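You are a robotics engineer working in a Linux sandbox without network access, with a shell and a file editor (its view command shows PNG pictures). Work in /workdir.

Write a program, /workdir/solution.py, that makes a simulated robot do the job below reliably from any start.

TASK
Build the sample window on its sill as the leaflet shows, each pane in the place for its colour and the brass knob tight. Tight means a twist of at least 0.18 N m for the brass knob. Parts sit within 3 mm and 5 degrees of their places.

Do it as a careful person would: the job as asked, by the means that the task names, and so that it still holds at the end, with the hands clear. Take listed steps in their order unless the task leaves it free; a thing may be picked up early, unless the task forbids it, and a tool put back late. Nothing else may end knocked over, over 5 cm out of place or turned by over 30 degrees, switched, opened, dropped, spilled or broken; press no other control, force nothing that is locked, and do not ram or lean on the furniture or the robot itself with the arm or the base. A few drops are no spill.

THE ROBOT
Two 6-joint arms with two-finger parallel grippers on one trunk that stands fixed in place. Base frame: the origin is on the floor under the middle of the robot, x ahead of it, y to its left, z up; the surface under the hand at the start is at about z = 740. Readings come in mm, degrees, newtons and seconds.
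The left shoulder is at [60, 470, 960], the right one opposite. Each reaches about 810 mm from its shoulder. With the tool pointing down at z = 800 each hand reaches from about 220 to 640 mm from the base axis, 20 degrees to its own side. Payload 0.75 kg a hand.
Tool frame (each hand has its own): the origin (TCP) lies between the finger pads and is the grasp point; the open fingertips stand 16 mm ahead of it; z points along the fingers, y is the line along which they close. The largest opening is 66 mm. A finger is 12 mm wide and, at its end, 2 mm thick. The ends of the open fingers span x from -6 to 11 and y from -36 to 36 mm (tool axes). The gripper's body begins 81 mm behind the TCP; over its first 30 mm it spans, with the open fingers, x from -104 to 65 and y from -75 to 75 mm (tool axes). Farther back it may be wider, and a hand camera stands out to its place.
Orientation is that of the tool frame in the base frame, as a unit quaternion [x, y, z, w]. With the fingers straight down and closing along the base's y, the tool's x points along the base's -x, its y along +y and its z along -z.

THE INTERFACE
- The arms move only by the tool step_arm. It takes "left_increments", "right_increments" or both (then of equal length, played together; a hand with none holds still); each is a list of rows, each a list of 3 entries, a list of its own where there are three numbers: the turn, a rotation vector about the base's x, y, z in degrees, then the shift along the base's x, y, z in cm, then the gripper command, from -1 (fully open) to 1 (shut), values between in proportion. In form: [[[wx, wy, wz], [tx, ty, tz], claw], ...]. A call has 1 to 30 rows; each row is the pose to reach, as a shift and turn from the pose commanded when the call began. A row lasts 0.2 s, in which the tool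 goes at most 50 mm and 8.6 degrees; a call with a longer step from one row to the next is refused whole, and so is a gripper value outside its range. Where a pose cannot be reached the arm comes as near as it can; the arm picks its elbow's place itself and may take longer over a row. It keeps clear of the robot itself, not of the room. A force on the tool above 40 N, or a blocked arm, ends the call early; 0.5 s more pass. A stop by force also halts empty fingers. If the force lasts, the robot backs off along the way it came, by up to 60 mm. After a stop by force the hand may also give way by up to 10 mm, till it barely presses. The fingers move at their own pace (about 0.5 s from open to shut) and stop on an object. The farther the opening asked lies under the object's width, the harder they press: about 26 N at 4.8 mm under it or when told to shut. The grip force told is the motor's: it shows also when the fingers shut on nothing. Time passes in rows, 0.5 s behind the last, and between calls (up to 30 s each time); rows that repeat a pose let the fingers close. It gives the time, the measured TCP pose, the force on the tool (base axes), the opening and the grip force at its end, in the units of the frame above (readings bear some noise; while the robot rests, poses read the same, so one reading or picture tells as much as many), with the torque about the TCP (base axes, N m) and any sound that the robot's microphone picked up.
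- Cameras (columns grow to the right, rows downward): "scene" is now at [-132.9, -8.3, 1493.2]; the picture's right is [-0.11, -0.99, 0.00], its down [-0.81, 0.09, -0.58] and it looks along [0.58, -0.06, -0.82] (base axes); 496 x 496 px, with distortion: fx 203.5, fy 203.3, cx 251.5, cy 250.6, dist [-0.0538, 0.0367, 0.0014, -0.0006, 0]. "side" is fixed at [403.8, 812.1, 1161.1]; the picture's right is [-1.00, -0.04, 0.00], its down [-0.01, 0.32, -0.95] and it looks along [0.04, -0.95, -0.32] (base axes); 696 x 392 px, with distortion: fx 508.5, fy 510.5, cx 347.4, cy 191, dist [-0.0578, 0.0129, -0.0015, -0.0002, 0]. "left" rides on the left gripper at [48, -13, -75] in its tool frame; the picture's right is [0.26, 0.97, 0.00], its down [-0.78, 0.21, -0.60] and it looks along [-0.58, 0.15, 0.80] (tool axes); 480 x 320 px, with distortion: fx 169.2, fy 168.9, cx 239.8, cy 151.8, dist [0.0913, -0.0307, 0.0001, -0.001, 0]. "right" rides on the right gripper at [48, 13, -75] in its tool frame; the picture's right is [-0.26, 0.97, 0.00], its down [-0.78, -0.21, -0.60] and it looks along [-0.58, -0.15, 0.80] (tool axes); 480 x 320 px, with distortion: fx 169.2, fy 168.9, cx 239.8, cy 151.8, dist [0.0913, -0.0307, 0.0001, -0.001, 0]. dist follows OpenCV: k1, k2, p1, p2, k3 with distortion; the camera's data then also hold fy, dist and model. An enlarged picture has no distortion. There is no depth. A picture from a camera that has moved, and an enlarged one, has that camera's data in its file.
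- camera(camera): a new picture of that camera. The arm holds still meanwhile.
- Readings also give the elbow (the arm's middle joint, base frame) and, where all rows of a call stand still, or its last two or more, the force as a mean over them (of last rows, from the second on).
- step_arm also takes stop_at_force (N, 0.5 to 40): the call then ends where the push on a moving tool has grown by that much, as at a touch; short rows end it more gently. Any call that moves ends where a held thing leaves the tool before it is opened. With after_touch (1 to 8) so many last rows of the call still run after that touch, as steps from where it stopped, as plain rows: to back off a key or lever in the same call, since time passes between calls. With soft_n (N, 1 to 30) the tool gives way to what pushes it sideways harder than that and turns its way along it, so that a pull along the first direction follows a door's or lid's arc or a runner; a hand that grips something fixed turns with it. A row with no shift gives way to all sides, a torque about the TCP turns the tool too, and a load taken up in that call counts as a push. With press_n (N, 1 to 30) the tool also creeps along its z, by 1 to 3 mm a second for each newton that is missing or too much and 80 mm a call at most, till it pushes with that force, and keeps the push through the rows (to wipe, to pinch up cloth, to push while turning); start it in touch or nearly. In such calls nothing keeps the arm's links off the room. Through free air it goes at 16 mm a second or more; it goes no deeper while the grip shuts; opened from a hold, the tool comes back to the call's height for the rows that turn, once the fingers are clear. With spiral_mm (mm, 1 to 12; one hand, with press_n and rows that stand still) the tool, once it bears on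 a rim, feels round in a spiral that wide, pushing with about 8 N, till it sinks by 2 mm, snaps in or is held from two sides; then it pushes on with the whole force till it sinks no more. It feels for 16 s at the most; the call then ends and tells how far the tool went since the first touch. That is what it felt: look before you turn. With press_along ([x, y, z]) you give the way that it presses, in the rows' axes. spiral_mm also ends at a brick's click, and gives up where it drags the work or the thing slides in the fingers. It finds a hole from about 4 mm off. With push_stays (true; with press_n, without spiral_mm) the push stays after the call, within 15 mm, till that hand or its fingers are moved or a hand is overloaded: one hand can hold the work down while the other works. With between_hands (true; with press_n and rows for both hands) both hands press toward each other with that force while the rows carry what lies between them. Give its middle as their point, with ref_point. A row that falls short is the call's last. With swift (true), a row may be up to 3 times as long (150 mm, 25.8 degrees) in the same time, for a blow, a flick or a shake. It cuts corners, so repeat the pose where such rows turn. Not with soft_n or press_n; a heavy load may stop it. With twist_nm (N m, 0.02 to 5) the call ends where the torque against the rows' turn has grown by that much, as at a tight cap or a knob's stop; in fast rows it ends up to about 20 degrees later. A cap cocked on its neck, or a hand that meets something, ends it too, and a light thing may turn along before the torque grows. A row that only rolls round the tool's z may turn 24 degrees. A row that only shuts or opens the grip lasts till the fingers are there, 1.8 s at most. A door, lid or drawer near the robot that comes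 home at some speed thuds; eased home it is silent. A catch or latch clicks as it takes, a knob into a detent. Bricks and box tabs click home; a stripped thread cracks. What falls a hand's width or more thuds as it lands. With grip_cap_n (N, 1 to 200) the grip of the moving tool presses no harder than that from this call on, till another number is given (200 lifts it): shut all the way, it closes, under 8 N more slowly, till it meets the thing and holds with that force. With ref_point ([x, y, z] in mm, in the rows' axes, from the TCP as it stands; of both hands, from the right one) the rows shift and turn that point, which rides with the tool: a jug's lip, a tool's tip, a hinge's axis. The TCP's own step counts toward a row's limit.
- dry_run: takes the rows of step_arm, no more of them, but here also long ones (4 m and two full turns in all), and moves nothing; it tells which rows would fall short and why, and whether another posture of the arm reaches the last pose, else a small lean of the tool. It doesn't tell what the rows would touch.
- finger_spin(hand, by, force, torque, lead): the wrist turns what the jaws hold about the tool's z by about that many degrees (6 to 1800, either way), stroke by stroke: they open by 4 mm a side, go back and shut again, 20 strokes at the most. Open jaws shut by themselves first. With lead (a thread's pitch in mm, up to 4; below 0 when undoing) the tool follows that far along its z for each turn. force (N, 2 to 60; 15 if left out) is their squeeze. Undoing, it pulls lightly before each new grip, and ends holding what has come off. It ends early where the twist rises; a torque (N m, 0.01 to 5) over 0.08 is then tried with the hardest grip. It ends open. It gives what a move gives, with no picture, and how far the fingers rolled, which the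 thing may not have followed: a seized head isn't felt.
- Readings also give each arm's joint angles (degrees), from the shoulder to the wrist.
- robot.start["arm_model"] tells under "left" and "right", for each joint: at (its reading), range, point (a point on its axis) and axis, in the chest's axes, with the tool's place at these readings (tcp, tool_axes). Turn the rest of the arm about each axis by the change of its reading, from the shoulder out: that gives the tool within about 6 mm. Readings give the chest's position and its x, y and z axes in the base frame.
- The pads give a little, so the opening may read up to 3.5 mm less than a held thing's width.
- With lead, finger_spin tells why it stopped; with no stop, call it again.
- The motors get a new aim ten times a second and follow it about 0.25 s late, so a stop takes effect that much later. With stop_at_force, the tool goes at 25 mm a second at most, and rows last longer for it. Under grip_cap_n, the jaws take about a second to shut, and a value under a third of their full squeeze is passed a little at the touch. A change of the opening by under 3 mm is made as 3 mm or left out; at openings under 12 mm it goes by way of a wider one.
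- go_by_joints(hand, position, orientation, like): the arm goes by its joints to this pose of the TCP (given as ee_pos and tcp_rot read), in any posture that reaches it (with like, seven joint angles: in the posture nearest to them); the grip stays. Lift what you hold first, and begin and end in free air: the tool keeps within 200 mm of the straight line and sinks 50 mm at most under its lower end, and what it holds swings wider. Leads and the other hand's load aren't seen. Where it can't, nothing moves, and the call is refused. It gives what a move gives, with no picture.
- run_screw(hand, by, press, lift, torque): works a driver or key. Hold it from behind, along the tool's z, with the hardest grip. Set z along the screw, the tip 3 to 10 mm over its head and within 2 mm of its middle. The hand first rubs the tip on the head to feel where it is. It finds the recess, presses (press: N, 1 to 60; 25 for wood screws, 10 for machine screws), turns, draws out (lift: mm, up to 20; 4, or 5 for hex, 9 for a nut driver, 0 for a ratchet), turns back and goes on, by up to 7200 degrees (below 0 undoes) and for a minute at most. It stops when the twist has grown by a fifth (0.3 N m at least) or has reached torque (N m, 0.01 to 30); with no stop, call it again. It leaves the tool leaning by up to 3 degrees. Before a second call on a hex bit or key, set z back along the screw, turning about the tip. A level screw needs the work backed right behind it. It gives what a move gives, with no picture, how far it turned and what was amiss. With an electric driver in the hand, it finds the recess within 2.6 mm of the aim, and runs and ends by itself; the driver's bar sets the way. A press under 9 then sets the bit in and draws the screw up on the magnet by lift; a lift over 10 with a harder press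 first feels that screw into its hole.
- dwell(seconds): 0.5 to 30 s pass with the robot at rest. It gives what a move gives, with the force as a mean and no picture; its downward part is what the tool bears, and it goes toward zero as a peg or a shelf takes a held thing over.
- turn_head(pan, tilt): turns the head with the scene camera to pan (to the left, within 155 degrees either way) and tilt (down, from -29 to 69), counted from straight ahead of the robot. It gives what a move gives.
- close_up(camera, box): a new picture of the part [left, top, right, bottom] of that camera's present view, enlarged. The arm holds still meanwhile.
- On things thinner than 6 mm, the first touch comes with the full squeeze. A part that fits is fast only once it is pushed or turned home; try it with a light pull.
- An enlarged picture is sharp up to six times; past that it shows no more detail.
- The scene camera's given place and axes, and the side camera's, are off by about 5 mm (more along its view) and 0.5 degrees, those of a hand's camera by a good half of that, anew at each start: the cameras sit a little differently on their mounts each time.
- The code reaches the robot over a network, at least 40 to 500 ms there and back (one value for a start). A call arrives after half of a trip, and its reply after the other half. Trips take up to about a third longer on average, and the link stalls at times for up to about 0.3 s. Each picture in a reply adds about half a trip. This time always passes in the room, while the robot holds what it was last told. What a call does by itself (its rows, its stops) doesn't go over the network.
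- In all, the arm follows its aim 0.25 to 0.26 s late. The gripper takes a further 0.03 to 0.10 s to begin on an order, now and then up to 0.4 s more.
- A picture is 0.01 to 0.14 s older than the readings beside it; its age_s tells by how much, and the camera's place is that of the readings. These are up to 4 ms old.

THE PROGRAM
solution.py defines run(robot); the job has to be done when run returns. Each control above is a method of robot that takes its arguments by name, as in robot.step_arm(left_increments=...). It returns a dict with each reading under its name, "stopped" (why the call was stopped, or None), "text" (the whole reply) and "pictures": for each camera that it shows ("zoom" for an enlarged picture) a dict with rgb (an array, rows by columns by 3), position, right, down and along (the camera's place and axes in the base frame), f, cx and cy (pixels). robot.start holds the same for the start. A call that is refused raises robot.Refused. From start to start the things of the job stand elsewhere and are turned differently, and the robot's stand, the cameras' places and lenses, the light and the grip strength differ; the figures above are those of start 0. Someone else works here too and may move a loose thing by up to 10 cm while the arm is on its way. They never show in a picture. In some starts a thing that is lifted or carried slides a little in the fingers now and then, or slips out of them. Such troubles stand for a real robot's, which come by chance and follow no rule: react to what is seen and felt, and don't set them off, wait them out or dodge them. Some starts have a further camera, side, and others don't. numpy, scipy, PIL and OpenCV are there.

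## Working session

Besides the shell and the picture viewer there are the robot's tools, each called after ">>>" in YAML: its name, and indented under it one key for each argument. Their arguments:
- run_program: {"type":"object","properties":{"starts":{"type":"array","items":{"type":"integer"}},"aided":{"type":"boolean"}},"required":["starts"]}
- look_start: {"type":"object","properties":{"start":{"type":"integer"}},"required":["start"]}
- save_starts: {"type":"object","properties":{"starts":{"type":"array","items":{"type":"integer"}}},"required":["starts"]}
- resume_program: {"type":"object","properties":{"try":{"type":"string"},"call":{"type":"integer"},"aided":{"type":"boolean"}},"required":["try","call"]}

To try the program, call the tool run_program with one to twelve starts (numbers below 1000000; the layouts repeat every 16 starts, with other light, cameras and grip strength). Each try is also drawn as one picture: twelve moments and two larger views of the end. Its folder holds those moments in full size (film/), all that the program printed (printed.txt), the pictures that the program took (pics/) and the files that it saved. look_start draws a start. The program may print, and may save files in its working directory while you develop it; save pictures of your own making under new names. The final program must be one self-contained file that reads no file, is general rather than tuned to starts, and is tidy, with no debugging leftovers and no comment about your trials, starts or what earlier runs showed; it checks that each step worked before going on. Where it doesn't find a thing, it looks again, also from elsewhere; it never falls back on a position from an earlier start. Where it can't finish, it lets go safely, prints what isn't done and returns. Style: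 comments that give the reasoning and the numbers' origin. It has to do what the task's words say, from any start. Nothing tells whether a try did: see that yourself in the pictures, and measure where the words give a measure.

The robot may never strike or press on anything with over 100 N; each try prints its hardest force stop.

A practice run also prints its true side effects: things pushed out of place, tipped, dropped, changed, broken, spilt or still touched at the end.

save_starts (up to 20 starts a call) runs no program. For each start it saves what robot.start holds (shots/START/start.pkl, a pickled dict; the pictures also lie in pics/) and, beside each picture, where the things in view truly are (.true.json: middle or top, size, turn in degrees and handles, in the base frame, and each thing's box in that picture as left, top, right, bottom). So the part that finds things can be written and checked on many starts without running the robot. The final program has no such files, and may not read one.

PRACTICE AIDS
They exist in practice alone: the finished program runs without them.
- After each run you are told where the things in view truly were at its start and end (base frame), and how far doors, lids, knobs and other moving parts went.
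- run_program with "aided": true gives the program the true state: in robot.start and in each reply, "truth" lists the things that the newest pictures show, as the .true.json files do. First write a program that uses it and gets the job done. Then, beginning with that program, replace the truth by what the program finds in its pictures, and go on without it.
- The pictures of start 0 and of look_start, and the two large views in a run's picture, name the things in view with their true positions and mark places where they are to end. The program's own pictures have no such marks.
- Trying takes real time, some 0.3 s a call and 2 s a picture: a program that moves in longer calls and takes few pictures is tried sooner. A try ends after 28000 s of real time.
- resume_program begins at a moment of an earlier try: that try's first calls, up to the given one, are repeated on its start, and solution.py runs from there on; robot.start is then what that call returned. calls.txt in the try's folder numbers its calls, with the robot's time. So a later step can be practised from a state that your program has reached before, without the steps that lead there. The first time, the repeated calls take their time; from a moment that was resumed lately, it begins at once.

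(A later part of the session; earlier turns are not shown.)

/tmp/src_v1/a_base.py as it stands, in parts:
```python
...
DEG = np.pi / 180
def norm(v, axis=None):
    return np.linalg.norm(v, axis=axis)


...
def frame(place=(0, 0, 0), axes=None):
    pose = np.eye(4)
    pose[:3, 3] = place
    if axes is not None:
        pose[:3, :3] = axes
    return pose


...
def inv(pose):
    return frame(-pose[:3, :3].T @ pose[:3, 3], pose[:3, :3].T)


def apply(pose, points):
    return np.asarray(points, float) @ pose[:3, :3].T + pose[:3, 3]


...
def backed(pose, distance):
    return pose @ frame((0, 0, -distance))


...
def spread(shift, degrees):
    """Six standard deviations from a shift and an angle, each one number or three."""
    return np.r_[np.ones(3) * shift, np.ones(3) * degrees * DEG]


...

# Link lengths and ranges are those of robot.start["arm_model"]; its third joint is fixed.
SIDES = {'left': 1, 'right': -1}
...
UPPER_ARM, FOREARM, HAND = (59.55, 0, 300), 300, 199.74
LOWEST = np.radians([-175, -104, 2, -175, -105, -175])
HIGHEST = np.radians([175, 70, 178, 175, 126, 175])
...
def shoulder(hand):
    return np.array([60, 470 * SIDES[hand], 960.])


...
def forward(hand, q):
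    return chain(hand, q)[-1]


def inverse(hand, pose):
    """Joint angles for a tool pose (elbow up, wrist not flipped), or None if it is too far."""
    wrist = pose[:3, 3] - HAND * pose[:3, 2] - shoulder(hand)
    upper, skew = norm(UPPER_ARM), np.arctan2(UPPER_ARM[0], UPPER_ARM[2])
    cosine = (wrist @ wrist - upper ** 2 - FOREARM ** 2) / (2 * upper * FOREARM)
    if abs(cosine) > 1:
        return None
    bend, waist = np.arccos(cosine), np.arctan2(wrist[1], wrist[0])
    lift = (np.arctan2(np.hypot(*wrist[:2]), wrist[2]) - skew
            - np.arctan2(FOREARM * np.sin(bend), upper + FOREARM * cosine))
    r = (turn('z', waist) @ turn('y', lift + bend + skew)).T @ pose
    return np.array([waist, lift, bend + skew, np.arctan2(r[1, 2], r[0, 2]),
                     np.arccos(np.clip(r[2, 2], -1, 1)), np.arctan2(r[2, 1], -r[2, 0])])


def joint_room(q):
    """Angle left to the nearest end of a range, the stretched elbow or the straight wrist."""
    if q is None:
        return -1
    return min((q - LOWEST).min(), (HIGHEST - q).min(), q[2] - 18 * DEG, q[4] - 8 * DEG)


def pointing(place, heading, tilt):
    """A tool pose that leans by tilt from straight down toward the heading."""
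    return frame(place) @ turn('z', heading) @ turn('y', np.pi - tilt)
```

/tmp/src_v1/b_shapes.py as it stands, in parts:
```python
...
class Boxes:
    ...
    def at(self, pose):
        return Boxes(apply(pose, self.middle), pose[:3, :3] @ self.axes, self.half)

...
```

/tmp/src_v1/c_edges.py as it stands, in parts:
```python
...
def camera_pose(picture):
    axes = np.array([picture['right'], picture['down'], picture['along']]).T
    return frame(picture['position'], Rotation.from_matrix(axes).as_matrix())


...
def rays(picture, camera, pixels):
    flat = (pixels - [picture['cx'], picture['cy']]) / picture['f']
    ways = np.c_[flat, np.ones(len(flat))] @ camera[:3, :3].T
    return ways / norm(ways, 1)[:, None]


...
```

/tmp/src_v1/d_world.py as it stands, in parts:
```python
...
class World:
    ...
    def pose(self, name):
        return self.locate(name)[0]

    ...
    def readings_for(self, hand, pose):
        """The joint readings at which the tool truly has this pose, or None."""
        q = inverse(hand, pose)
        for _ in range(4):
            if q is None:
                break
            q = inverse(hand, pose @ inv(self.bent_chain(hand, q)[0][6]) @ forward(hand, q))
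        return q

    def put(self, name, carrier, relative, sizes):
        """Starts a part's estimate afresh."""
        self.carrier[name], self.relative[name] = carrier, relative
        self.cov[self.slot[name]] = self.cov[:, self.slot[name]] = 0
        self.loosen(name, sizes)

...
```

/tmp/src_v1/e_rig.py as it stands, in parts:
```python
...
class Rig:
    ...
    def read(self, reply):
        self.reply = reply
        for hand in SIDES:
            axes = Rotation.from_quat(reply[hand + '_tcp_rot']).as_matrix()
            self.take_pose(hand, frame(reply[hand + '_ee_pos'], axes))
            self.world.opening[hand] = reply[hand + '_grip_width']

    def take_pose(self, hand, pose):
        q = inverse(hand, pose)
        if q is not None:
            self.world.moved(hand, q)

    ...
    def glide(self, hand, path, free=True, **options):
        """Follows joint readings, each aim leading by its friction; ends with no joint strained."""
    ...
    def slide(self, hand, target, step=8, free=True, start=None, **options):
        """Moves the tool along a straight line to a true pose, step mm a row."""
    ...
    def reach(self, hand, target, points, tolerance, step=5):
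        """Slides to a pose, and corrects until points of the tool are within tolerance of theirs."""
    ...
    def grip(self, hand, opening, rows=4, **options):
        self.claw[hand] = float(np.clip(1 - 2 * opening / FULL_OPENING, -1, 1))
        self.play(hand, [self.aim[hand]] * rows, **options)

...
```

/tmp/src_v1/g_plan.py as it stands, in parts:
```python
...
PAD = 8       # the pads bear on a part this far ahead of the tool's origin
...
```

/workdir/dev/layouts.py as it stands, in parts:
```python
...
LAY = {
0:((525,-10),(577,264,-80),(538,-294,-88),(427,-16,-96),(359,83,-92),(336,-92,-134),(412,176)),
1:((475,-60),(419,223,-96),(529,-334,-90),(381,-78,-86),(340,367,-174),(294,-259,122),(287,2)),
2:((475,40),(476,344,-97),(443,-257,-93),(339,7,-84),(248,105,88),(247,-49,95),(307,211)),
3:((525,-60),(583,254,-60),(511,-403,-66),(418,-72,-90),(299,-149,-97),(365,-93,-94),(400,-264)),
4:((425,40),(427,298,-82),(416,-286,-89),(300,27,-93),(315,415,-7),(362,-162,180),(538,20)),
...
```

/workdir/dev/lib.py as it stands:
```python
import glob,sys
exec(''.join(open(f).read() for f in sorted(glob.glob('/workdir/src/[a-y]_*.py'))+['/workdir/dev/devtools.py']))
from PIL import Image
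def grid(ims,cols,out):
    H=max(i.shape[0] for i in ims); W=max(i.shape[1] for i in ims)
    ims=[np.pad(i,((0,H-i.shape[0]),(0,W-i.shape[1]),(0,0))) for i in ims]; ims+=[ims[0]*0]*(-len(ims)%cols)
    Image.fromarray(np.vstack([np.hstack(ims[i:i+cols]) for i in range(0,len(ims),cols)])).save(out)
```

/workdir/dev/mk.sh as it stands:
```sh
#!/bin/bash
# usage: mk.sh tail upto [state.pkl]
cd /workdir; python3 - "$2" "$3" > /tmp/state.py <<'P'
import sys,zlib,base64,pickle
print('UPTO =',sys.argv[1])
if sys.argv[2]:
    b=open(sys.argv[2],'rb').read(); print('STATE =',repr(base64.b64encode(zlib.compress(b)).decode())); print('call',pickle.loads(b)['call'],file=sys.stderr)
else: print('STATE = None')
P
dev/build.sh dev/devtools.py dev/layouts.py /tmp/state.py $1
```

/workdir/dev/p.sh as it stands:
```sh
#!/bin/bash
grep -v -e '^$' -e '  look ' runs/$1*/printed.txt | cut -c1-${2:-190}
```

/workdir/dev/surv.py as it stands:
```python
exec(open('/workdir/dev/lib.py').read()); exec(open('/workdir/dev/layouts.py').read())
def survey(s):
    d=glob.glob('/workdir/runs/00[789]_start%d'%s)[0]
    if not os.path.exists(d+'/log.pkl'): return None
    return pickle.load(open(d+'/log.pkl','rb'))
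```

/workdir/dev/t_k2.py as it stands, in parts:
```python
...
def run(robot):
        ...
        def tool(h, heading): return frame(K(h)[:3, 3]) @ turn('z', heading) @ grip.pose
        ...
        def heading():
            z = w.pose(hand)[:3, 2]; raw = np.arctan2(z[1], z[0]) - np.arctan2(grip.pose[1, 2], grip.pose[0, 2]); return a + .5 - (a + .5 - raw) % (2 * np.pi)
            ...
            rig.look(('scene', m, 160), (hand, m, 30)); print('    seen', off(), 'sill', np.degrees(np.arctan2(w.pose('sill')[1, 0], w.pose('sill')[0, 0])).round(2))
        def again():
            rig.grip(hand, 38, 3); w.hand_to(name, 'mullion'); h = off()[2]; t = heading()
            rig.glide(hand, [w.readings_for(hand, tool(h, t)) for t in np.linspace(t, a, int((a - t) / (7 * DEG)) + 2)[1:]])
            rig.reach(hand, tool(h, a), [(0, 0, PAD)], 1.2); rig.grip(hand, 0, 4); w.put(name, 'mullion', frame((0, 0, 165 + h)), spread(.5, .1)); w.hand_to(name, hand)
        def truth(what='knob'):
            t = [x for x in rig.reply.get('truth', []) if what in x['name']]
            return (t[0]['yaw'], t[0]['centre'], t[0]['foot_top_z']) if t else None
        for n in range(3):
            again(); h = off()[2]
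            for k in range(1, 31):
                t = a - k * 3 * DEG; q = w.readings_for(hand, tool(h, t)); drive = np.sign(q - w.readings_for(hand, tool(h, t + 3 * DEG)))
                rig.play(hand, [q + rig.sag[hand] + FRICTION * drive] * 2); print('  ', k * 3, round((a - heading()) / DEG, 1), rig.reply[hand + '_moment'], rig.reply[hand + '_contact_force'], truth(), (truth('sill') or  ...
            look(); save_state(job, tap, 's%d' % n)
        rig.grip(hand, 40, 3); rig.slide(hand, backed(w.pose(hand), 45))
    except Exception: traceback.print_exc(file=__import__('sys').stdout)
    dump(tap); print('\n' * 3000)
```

View /tmp/a.png

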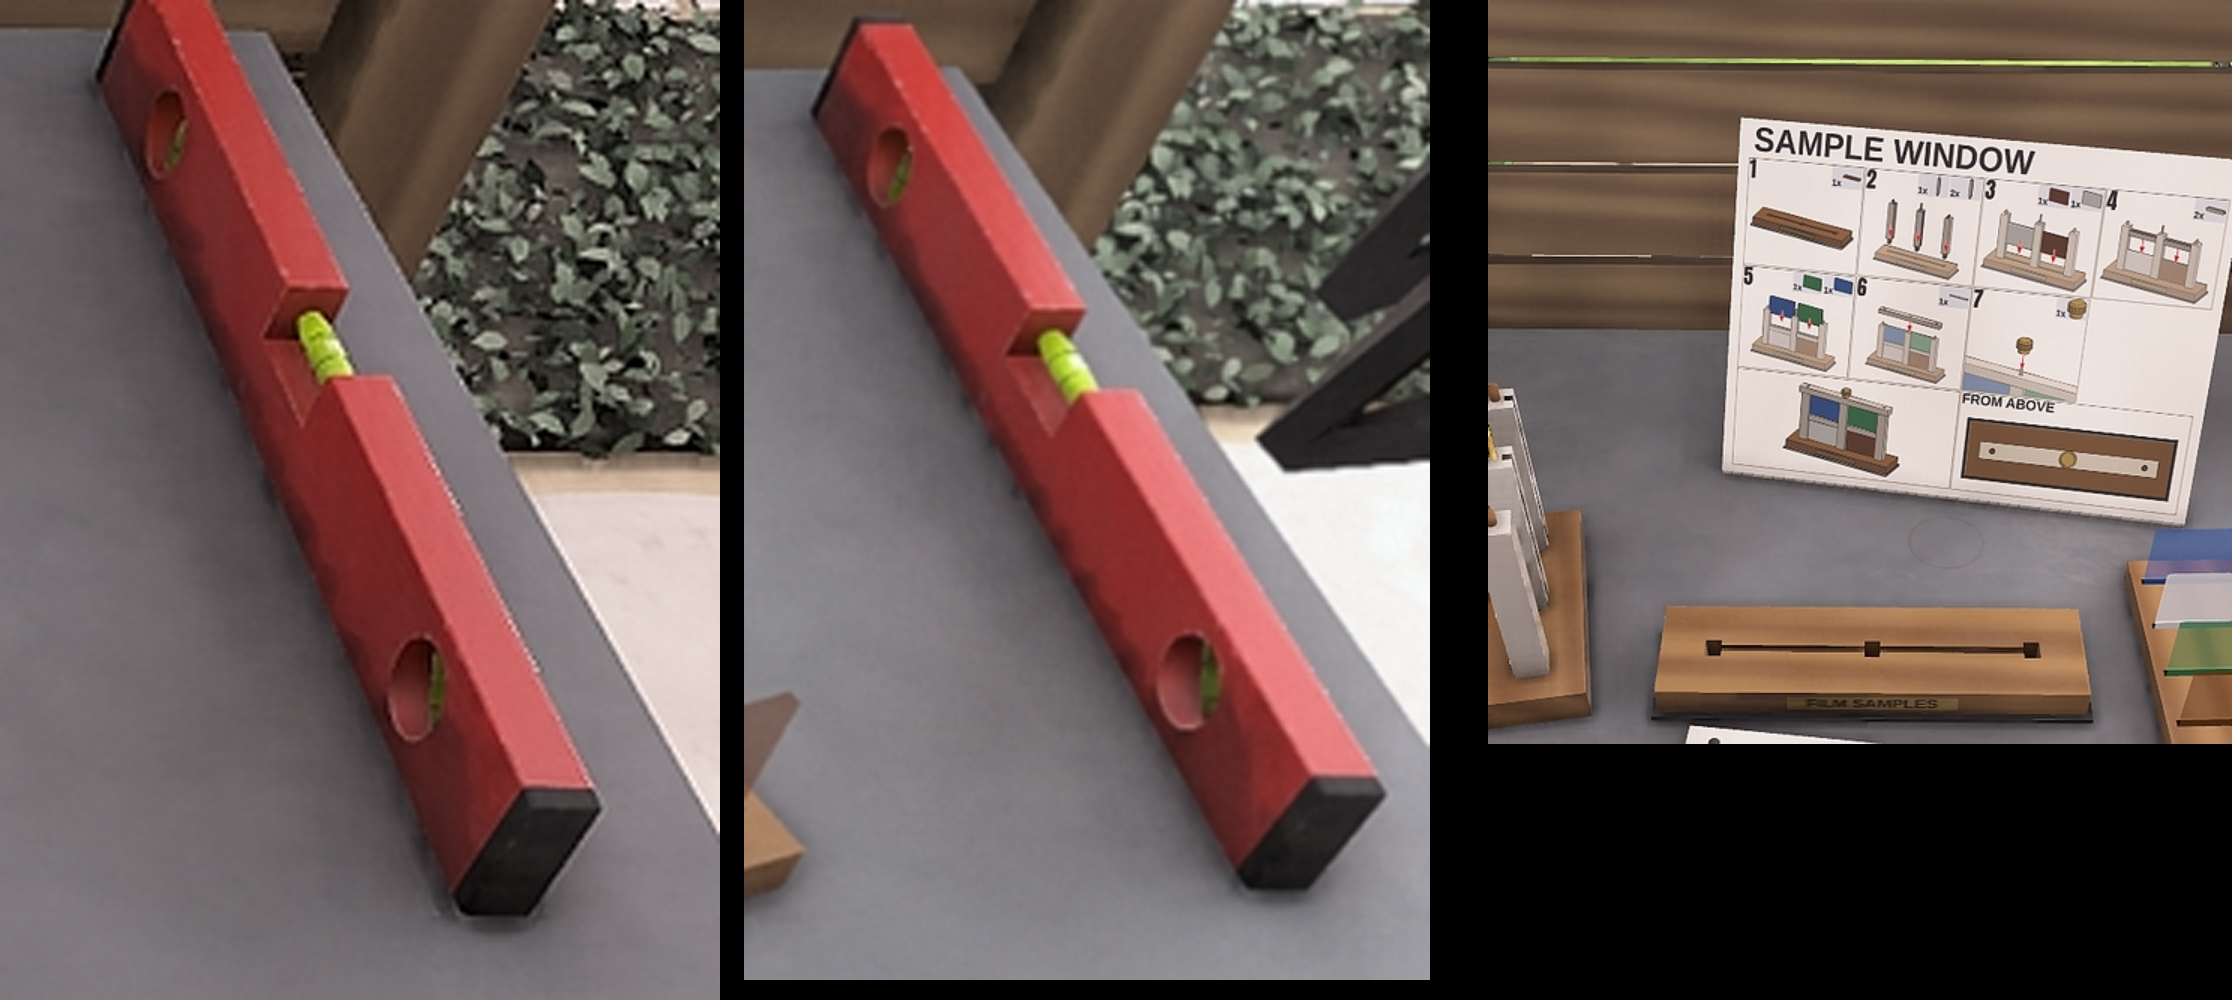

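```bash
cd /workdir && python3 - <<'E'
exec(open('/workdir/dev/surv.py').read())
def bp(p,uv,z):
    cam=camera_pose(p); w=rays(p,cam,np.array([uv],float))[0]; e=cam[:3,3]; return e+w*(z-e[2])/w[2]
L=survey(16); p=L['extra'][4]; T=inv(at(827,-95,740,-99))
for uv,z in (((169,79),1005),((156,314),742),((465,349),742)): print(apply(T,bp(p,uv,z)))
for s,k,uvs in ((16,1,[(5,391),(180,3)]),(16,3,[(495,402),(288,8)]),(18,1,[(0,447),(176,32)]),(18,3,[(490,452),(258,32)]),(23,1,[(85,458),(268,35)]),(27,3,[(403,419)]),(28,3,[(436,368)])):
    p=survey(s)['extra'][k]; print(s,[ (bp(p,uv,740)[:2]-LAY[s%16][0]) for uv in uvs])
E
```

```text
[-213.85   89.56  265.  ]
[-216.14  -67.9     2.  ]
[212.37 -74.14   2.  ]
16 [array([-226.08,  655.81]), array([504.73, 731.12])]
16 [array([-239.41, -635.2 ]), array([ 493.14, -661.6 ])]
18 [array([-240.52,  577.91]), array([471.57, 657.9 ])]
18 [array([-246.67, -650.33]), array([ 472.97, -639.31])]
23 [array([-253.04,  635.66]), array([462.94, 654.8 ])]
27 [array([-259.83, -627.22])]
28 [array([-248.2 , -639.01])]
```

```bash
cd /workdir && python3 - <<'E'
s=open('src/a_base.py').read()
i=s.index("def inverse(hand, pose):"); j=s.index("def pointing(")
s=s[:i]+'''def inverse(hand, pose):
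    """Joint angles (elbow up, wrist not flipped) for a tool pose or many; NaN where too far."""
    x, y, z = (pose[..., :3, 3] - HAND * pose[..., :3, 2] - shoulder(hand)).T
    upper, skew = norm(UPPER_ARM), np.arctan2(UPPER_ARM[0], UPPER_ARM[2])
    cosine = (x * x + y * y + z * z - upper ** 2 - FOREARM ** 2) / (2 * upper * FOREARM)
    bend, waist = np.arccos(np.where(np.abs(cosine) <= 1, cosine, np.nan)), np.arctan2(y, x)
    slope = np.arctan2(np.hypot(x, y), z) + bend - np.arctan2(FOREARM * np.sin(bend), upper + FOREARM * cosine)
    # The tool's axes along the base's, then along the forearm's, which slopes that far from upright.
    x, y, z = pose[..., 0, :3].T, pose[..., 1, :3].T, pose[..., 2, :3].T
    x, y = np.cos(waist) * x + np.sin(waist) * y, np.cos(waist) * y - np.sin(waist) * x
    x, z = np.cos(slope) * x - np.sin(slope) * z, np.sin(slope) * x + np.cos(slope) * z
    return np.array([waist, slope - bend - skew, bend + skew, np.arctan2(y[2], x[2]),
                     np.arccos(np.clip(z[2], -1, 1)), np.arctan2(z[1], -z[0])]).T


def joint_room(q):
    """Angle left to the nearest end of a range, the stretched elbow or the straight wrist."""
    return np.nan_to_num(np.minimum(q - LOWEST, HIGHEST - q).min(-1), nan=-1)


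'''+s[j:]
s=s.replace("LOWEST = np.radians([-175, -104, 2, -175, -105, -175])","LOWEST = np.radians([-175, -104, 18, -175, 8, -175])")
s=s.replace("# Link lengths and ranges are those of robot.start[\"arm_model\"]; its third joint is fixed.","# Link lengths and ranges are those of robot.start[\"arm_model\"], whose third joint is fixed. The\n# elbow's and the wrist's ranges end here 7 or 8 degrees before they are straight.")
open('src/a_base.py','w').write(s)
s=open('src/d_world.py').read()
s=s.replace('''        """The joint readings at which the tool truly has this pose, or None."""
        q = inverse(hand, pose)
        for _ in range(4):
            if q is None:
                break
''','''        """The joint readings at which the tool truly has this pose; NaN if it is too far."""
        q = inverse(hand, pose)
        for _ in range(4):
            if np.isnan(q).any():
                break
''')
open('src/d_world.py','w').write(s)
s=open('src/e_rig.py').read()
s=s.replace("        if q is not None:\n            self.world.moved","        if not np.isnan(q).any():\n            self.world.moved")
open('src/e_rig.py','w').write(s)
E
python3 - <<'E'
exec(open('/workdir/dev/lib.py').read())
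rng=np.random.default_rng(0)
Q=rng.uniform(LOWEST,HIGHEST,(2000,6)); Q[:,0]*=.5
P=np.array([forward('left',q) for q in Q]); R=inverse('left',P)
e=[np.abs(forward('left',r)-p).max() for r,p in zip(R,P)]; print(np.nanmax(e),np.isnan(e).sum(), np.abs(inverse('left',P[3])-R[3]).max())
t=time.time(); [inverse('left',P[3]) for _ in range(1000)]; print(time.time()-t); t=time.time(); joint_room(inverse('left',P)); print(time.time()-t)
t=time.time(); [joint_room(Q[3]) for _ in range(1000)]; print(time.time()-t)
print(joint_room(inverse('left',frame((2000,0,0)))))
E
```

```text
5.115907697472721e-13 0 0.0
0.03505444526672363
0.0006668567657470703
0.00956869125366211
-1.0
```

```bash
cd /workdir && sed -i 's/q = inverse(hand, tool)\n//' src/g_plan.py && python3 - <<'E'
s=open('/workdir/dev/t_k2.py').read()
i=s.index("        for n in range(3):"); j=s.index("    except Exception")
s=s[:i]+'''        for shut, nm, step in ((0, .02, 3), (0, .05, 3), (0, .1, 3), (1, .05, 2), (1, .1, 2), (1, .13, 2), (1, .16, 2), (1, .18, 2), (1, .2, 2), (1, .23, 2), (1, .26, 2), (1, .18, 6), (1, .22, 6)):
            rig.grip(hand, 40, 3); w.put(name, 'mullion', frame((0, 0, 165)), spread(.5, .1)); t = heading()
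            rig.glide(hand, [w.readings_for(hand, tool(0, t)) for t in np.linspace(t, a, int(abs(a - t) / (7 * DEG)) + 2)[1:]])
            rig.reach(hand, tool(0, a), [(0, 0, PAD)], 1.5)
            if shut: rig.grip(hand, 0, 4)
            b = a - 50 * DEG
            ok = rig.glide(hand, [w.readings_for(hand, tool(0, t)) for t in np.linspace(a, b, int((a - b) / (step * DEG)) + 1)[1:]], False, twist_nm=nm)
            print('shut', shut, 'nm', nm, 'step', step, 'done', ok, 'turned', round((a - heading()) / DEG, 1), truth(), rig.reply[hand + '_moment'])
        rig.grip(hand, 40, 3); rig.slide(hand, backed(w.pose(hand), 45))
'''+s[j:]
open('/workdir/dev/t_k4.py','w').write(s)
E
dev/mk.sh dev/t_k4.py 10 runs/022_start0/state_s1.pkl
```

```text
1434 solution.pycall 1012
```

>>> resume_program:
  try: "022_start0"
  call: 1012
  aided: true

```text
start 0: the program ran to its end; ended at 1552 s after 82 calls; force stops 0; side effects: none; picture: runs/024_start0/film.png
truly, at the start (base frame, mm): window stile middle [646.0, 276.0, 837.0], turned -80.0 degrees; window mullion middle [577.0, 264.0, 845.0], turned -80.0 degrees; window stile middle [508.0, 252.0, 837.0], turned 100.0 degrees; frosted pane middle [563.0, -293.0, 781.0], turned -88.0 degrees; bronze pane middle [463.0, -296.0, 781.0], turned -88.0 degrees; tinted pane middle [613.0, -291.0, 781.0], turned -88.0 degrees; solar pane middle [513.0, -294.0, 781.0], turned -88.0 degrees; glazing bar middle [359.0, 83.0, 748.0], turned -92.0 degrees; glazing bar middle [336.0, -92.0, 748.0], turned -134.0 degrees; head rail middle [427.0, -16.0, 749.0], turned -96.0 degrees; brass knob middle [412.0, 176.0, 752.0], turned 57.0 degrees; post block middle [577.0, 264.0, 754.0], turned -80.0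 degrees; window sill middle [525.0, -10.0, 755.0], turned -90.0 degrees; pane block middle [538.0, -294.0, 750.0], turned -88.0 degrees
truly, at the end (base frame, mm): window stile middle [525.0, 114.0, 839.0], turned -90.0 degrees; window mullion middle [525.0, -10.0, 848.0], turned -91.0 degrees; window stile middle [525.0, -134.0, 840.0], turned 90.0 degrees; frosted pane middle [525.0, 52.0, 802.0], turned -90.0 degrees; bronze pane middle [525.0, -71.0, 802.0], turned -90.0 degrees; tinted pane middle [525.0, 52.0, 884.0], turned -91.0 degrees; solar pane middle [525.0, -72.0, 884.0], turned -90.0 degrees; glazing bar middle [525.0, 53.0, 843.0], turned -91.0 degrees; glazing bar middle [525.0, -72.0, 843.0], turned -90.0 degrees; head rail middle [525.0, -10.0, 926.0], turned -90.0 degrees; brass knob middle [525.0, -10.0, 947.0], turned 26.0 degrees; window sill middle [525.0, -10.0, 755.0], turned -90.0 degrees; post block middle [575.0, 264.0, 754.0], turned -80.0 degrees; leaflet middle [827.0, -95.0, 873.0], turned -99.0 degrees; pane block middle [538.0, -294.0, 750.0], turned -88.0 degrees
```

```bash
cd /workdir && dev/p.sh 024 320 | grep -v reach
```

```text
L w27 at(0,16) tilt 50 az 0 camdn 0.0 -95.0 -89.86245598217225
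shut 0 nm 0.02 step 3 done True turned 49.8 (36.0, [525.0, -10.0, 947.0], [935.0, 958.0]) [-0.22, -0.18, 0.09]
shut 0 nm 0.05 step 3 done True turned 49.9 (36.0, [525.0, -10.0, 947.0], [935.0, 958.0]) [-0.29, -0.17, 0.06]
shut 0 nm 0.1 step 3 done True turned 49.7 (36.0, [525.0, -10.0, 947.0], [935.0, 958.0]) [-0.25, -0.16, 0.07]
   #1033 step_arm stopped in row 3 (left hand): the torque grew by the amount asked; the commanded pose is now the measured one ['stopped in row 3 (left hand): the torque grew by the amount asked; the commanded pose is now the measured one']
shut 1 nm 0.05 step 2 done False turned 1.4 (36.0, [524.0, -9.0, 950.0], [938.0, 962.0]) [-0.36, -0.01, -0.19]
shut 1 nm 0.1 step 2 done True turned 51.0 (31.0, [527.0, -10.0, 947.0], [935.0, 959.0]) [-0.04, -0.13, 0.19]
shut 1 nm 0.13 step 2 done True turned 51.1 (30.0, [522.0, -9.0, 948.0], [935.0, 960.0]) [0.23, 0.26, -0.02]
   #1052 step_arm stopped in row 4 (left hand): the torque grew by the amount asked; the commanded pose is now the measured one ['stopped in row 4 (left hand): the torque grew by the amount asked; the commanded pose is now the measured one']
shut 1 nm 0.16 step 2 done False turned 6.9 (30.0, [524.0, -10.0, 947.0], [935.0, 959.0]) [-0.14, -0.23, -0.2]
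   #1058 step_arm stopped in row 11 (left hand): the torque grew by the amount asked; the commanded pose is now the measured one ['stopped in row 11 (left hand): the torque grew by the amount asked; the commanded pose is now the measured one']
shut 1 nm 0.18 step 2 done False turned 19.0 (30.0, [521.0, -8.0, 948.0], [936.0, 960.0]) [-0.21, -0.01, -0.16]
   #1065 step_arm stopped in row 10 (left hand): the torque grew by the amount asked; the commanded pose is now the measured one ['stopped in row 10 (left hand): the torque grew by the amount asked; the commanded pose is now the measured one']
shut 1 nm 0.2 step 2 done False turned 18.9 (29.0, [521.0, -9.0, 947.0], [935.0, 959.0]) [-0.05, -0.05, -0.07]
shut 1 nm 0.23 step 2 done True turned 51.0 (27.0, [521.0, -9.0, 948.0], [935.0, 960.0]) [-0.16, -0.21, 0.13]
shut 1 nm 0.26 step 2 done True turned 51.1 (26.0, [522.0, -8.0, 948.0], [936.0, 960.0]) [0.41, 0.24, 0.07]
   #1085 step_arm stopped in row 9 (left hand): the torque grew by the amount asked; the commanded pose is now the measured one ['stopped in row 9 (left hand): the torque grew by the amount asked; the commanded pose is now the measured one']
shut 1 nm 0.18 step 6 done False turned 43.6 (28.0, [526.0, -10.0, 947.0], [935.0, 959.0]) [-0.32, -0.03, -0.15]
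shut 1 nm 0.22 step 6 done True turned 49.8 (25.0, [526.0, -9.0, 948.0], [936.0, 959.0]) [0.18, 0.23, 0.06]
```

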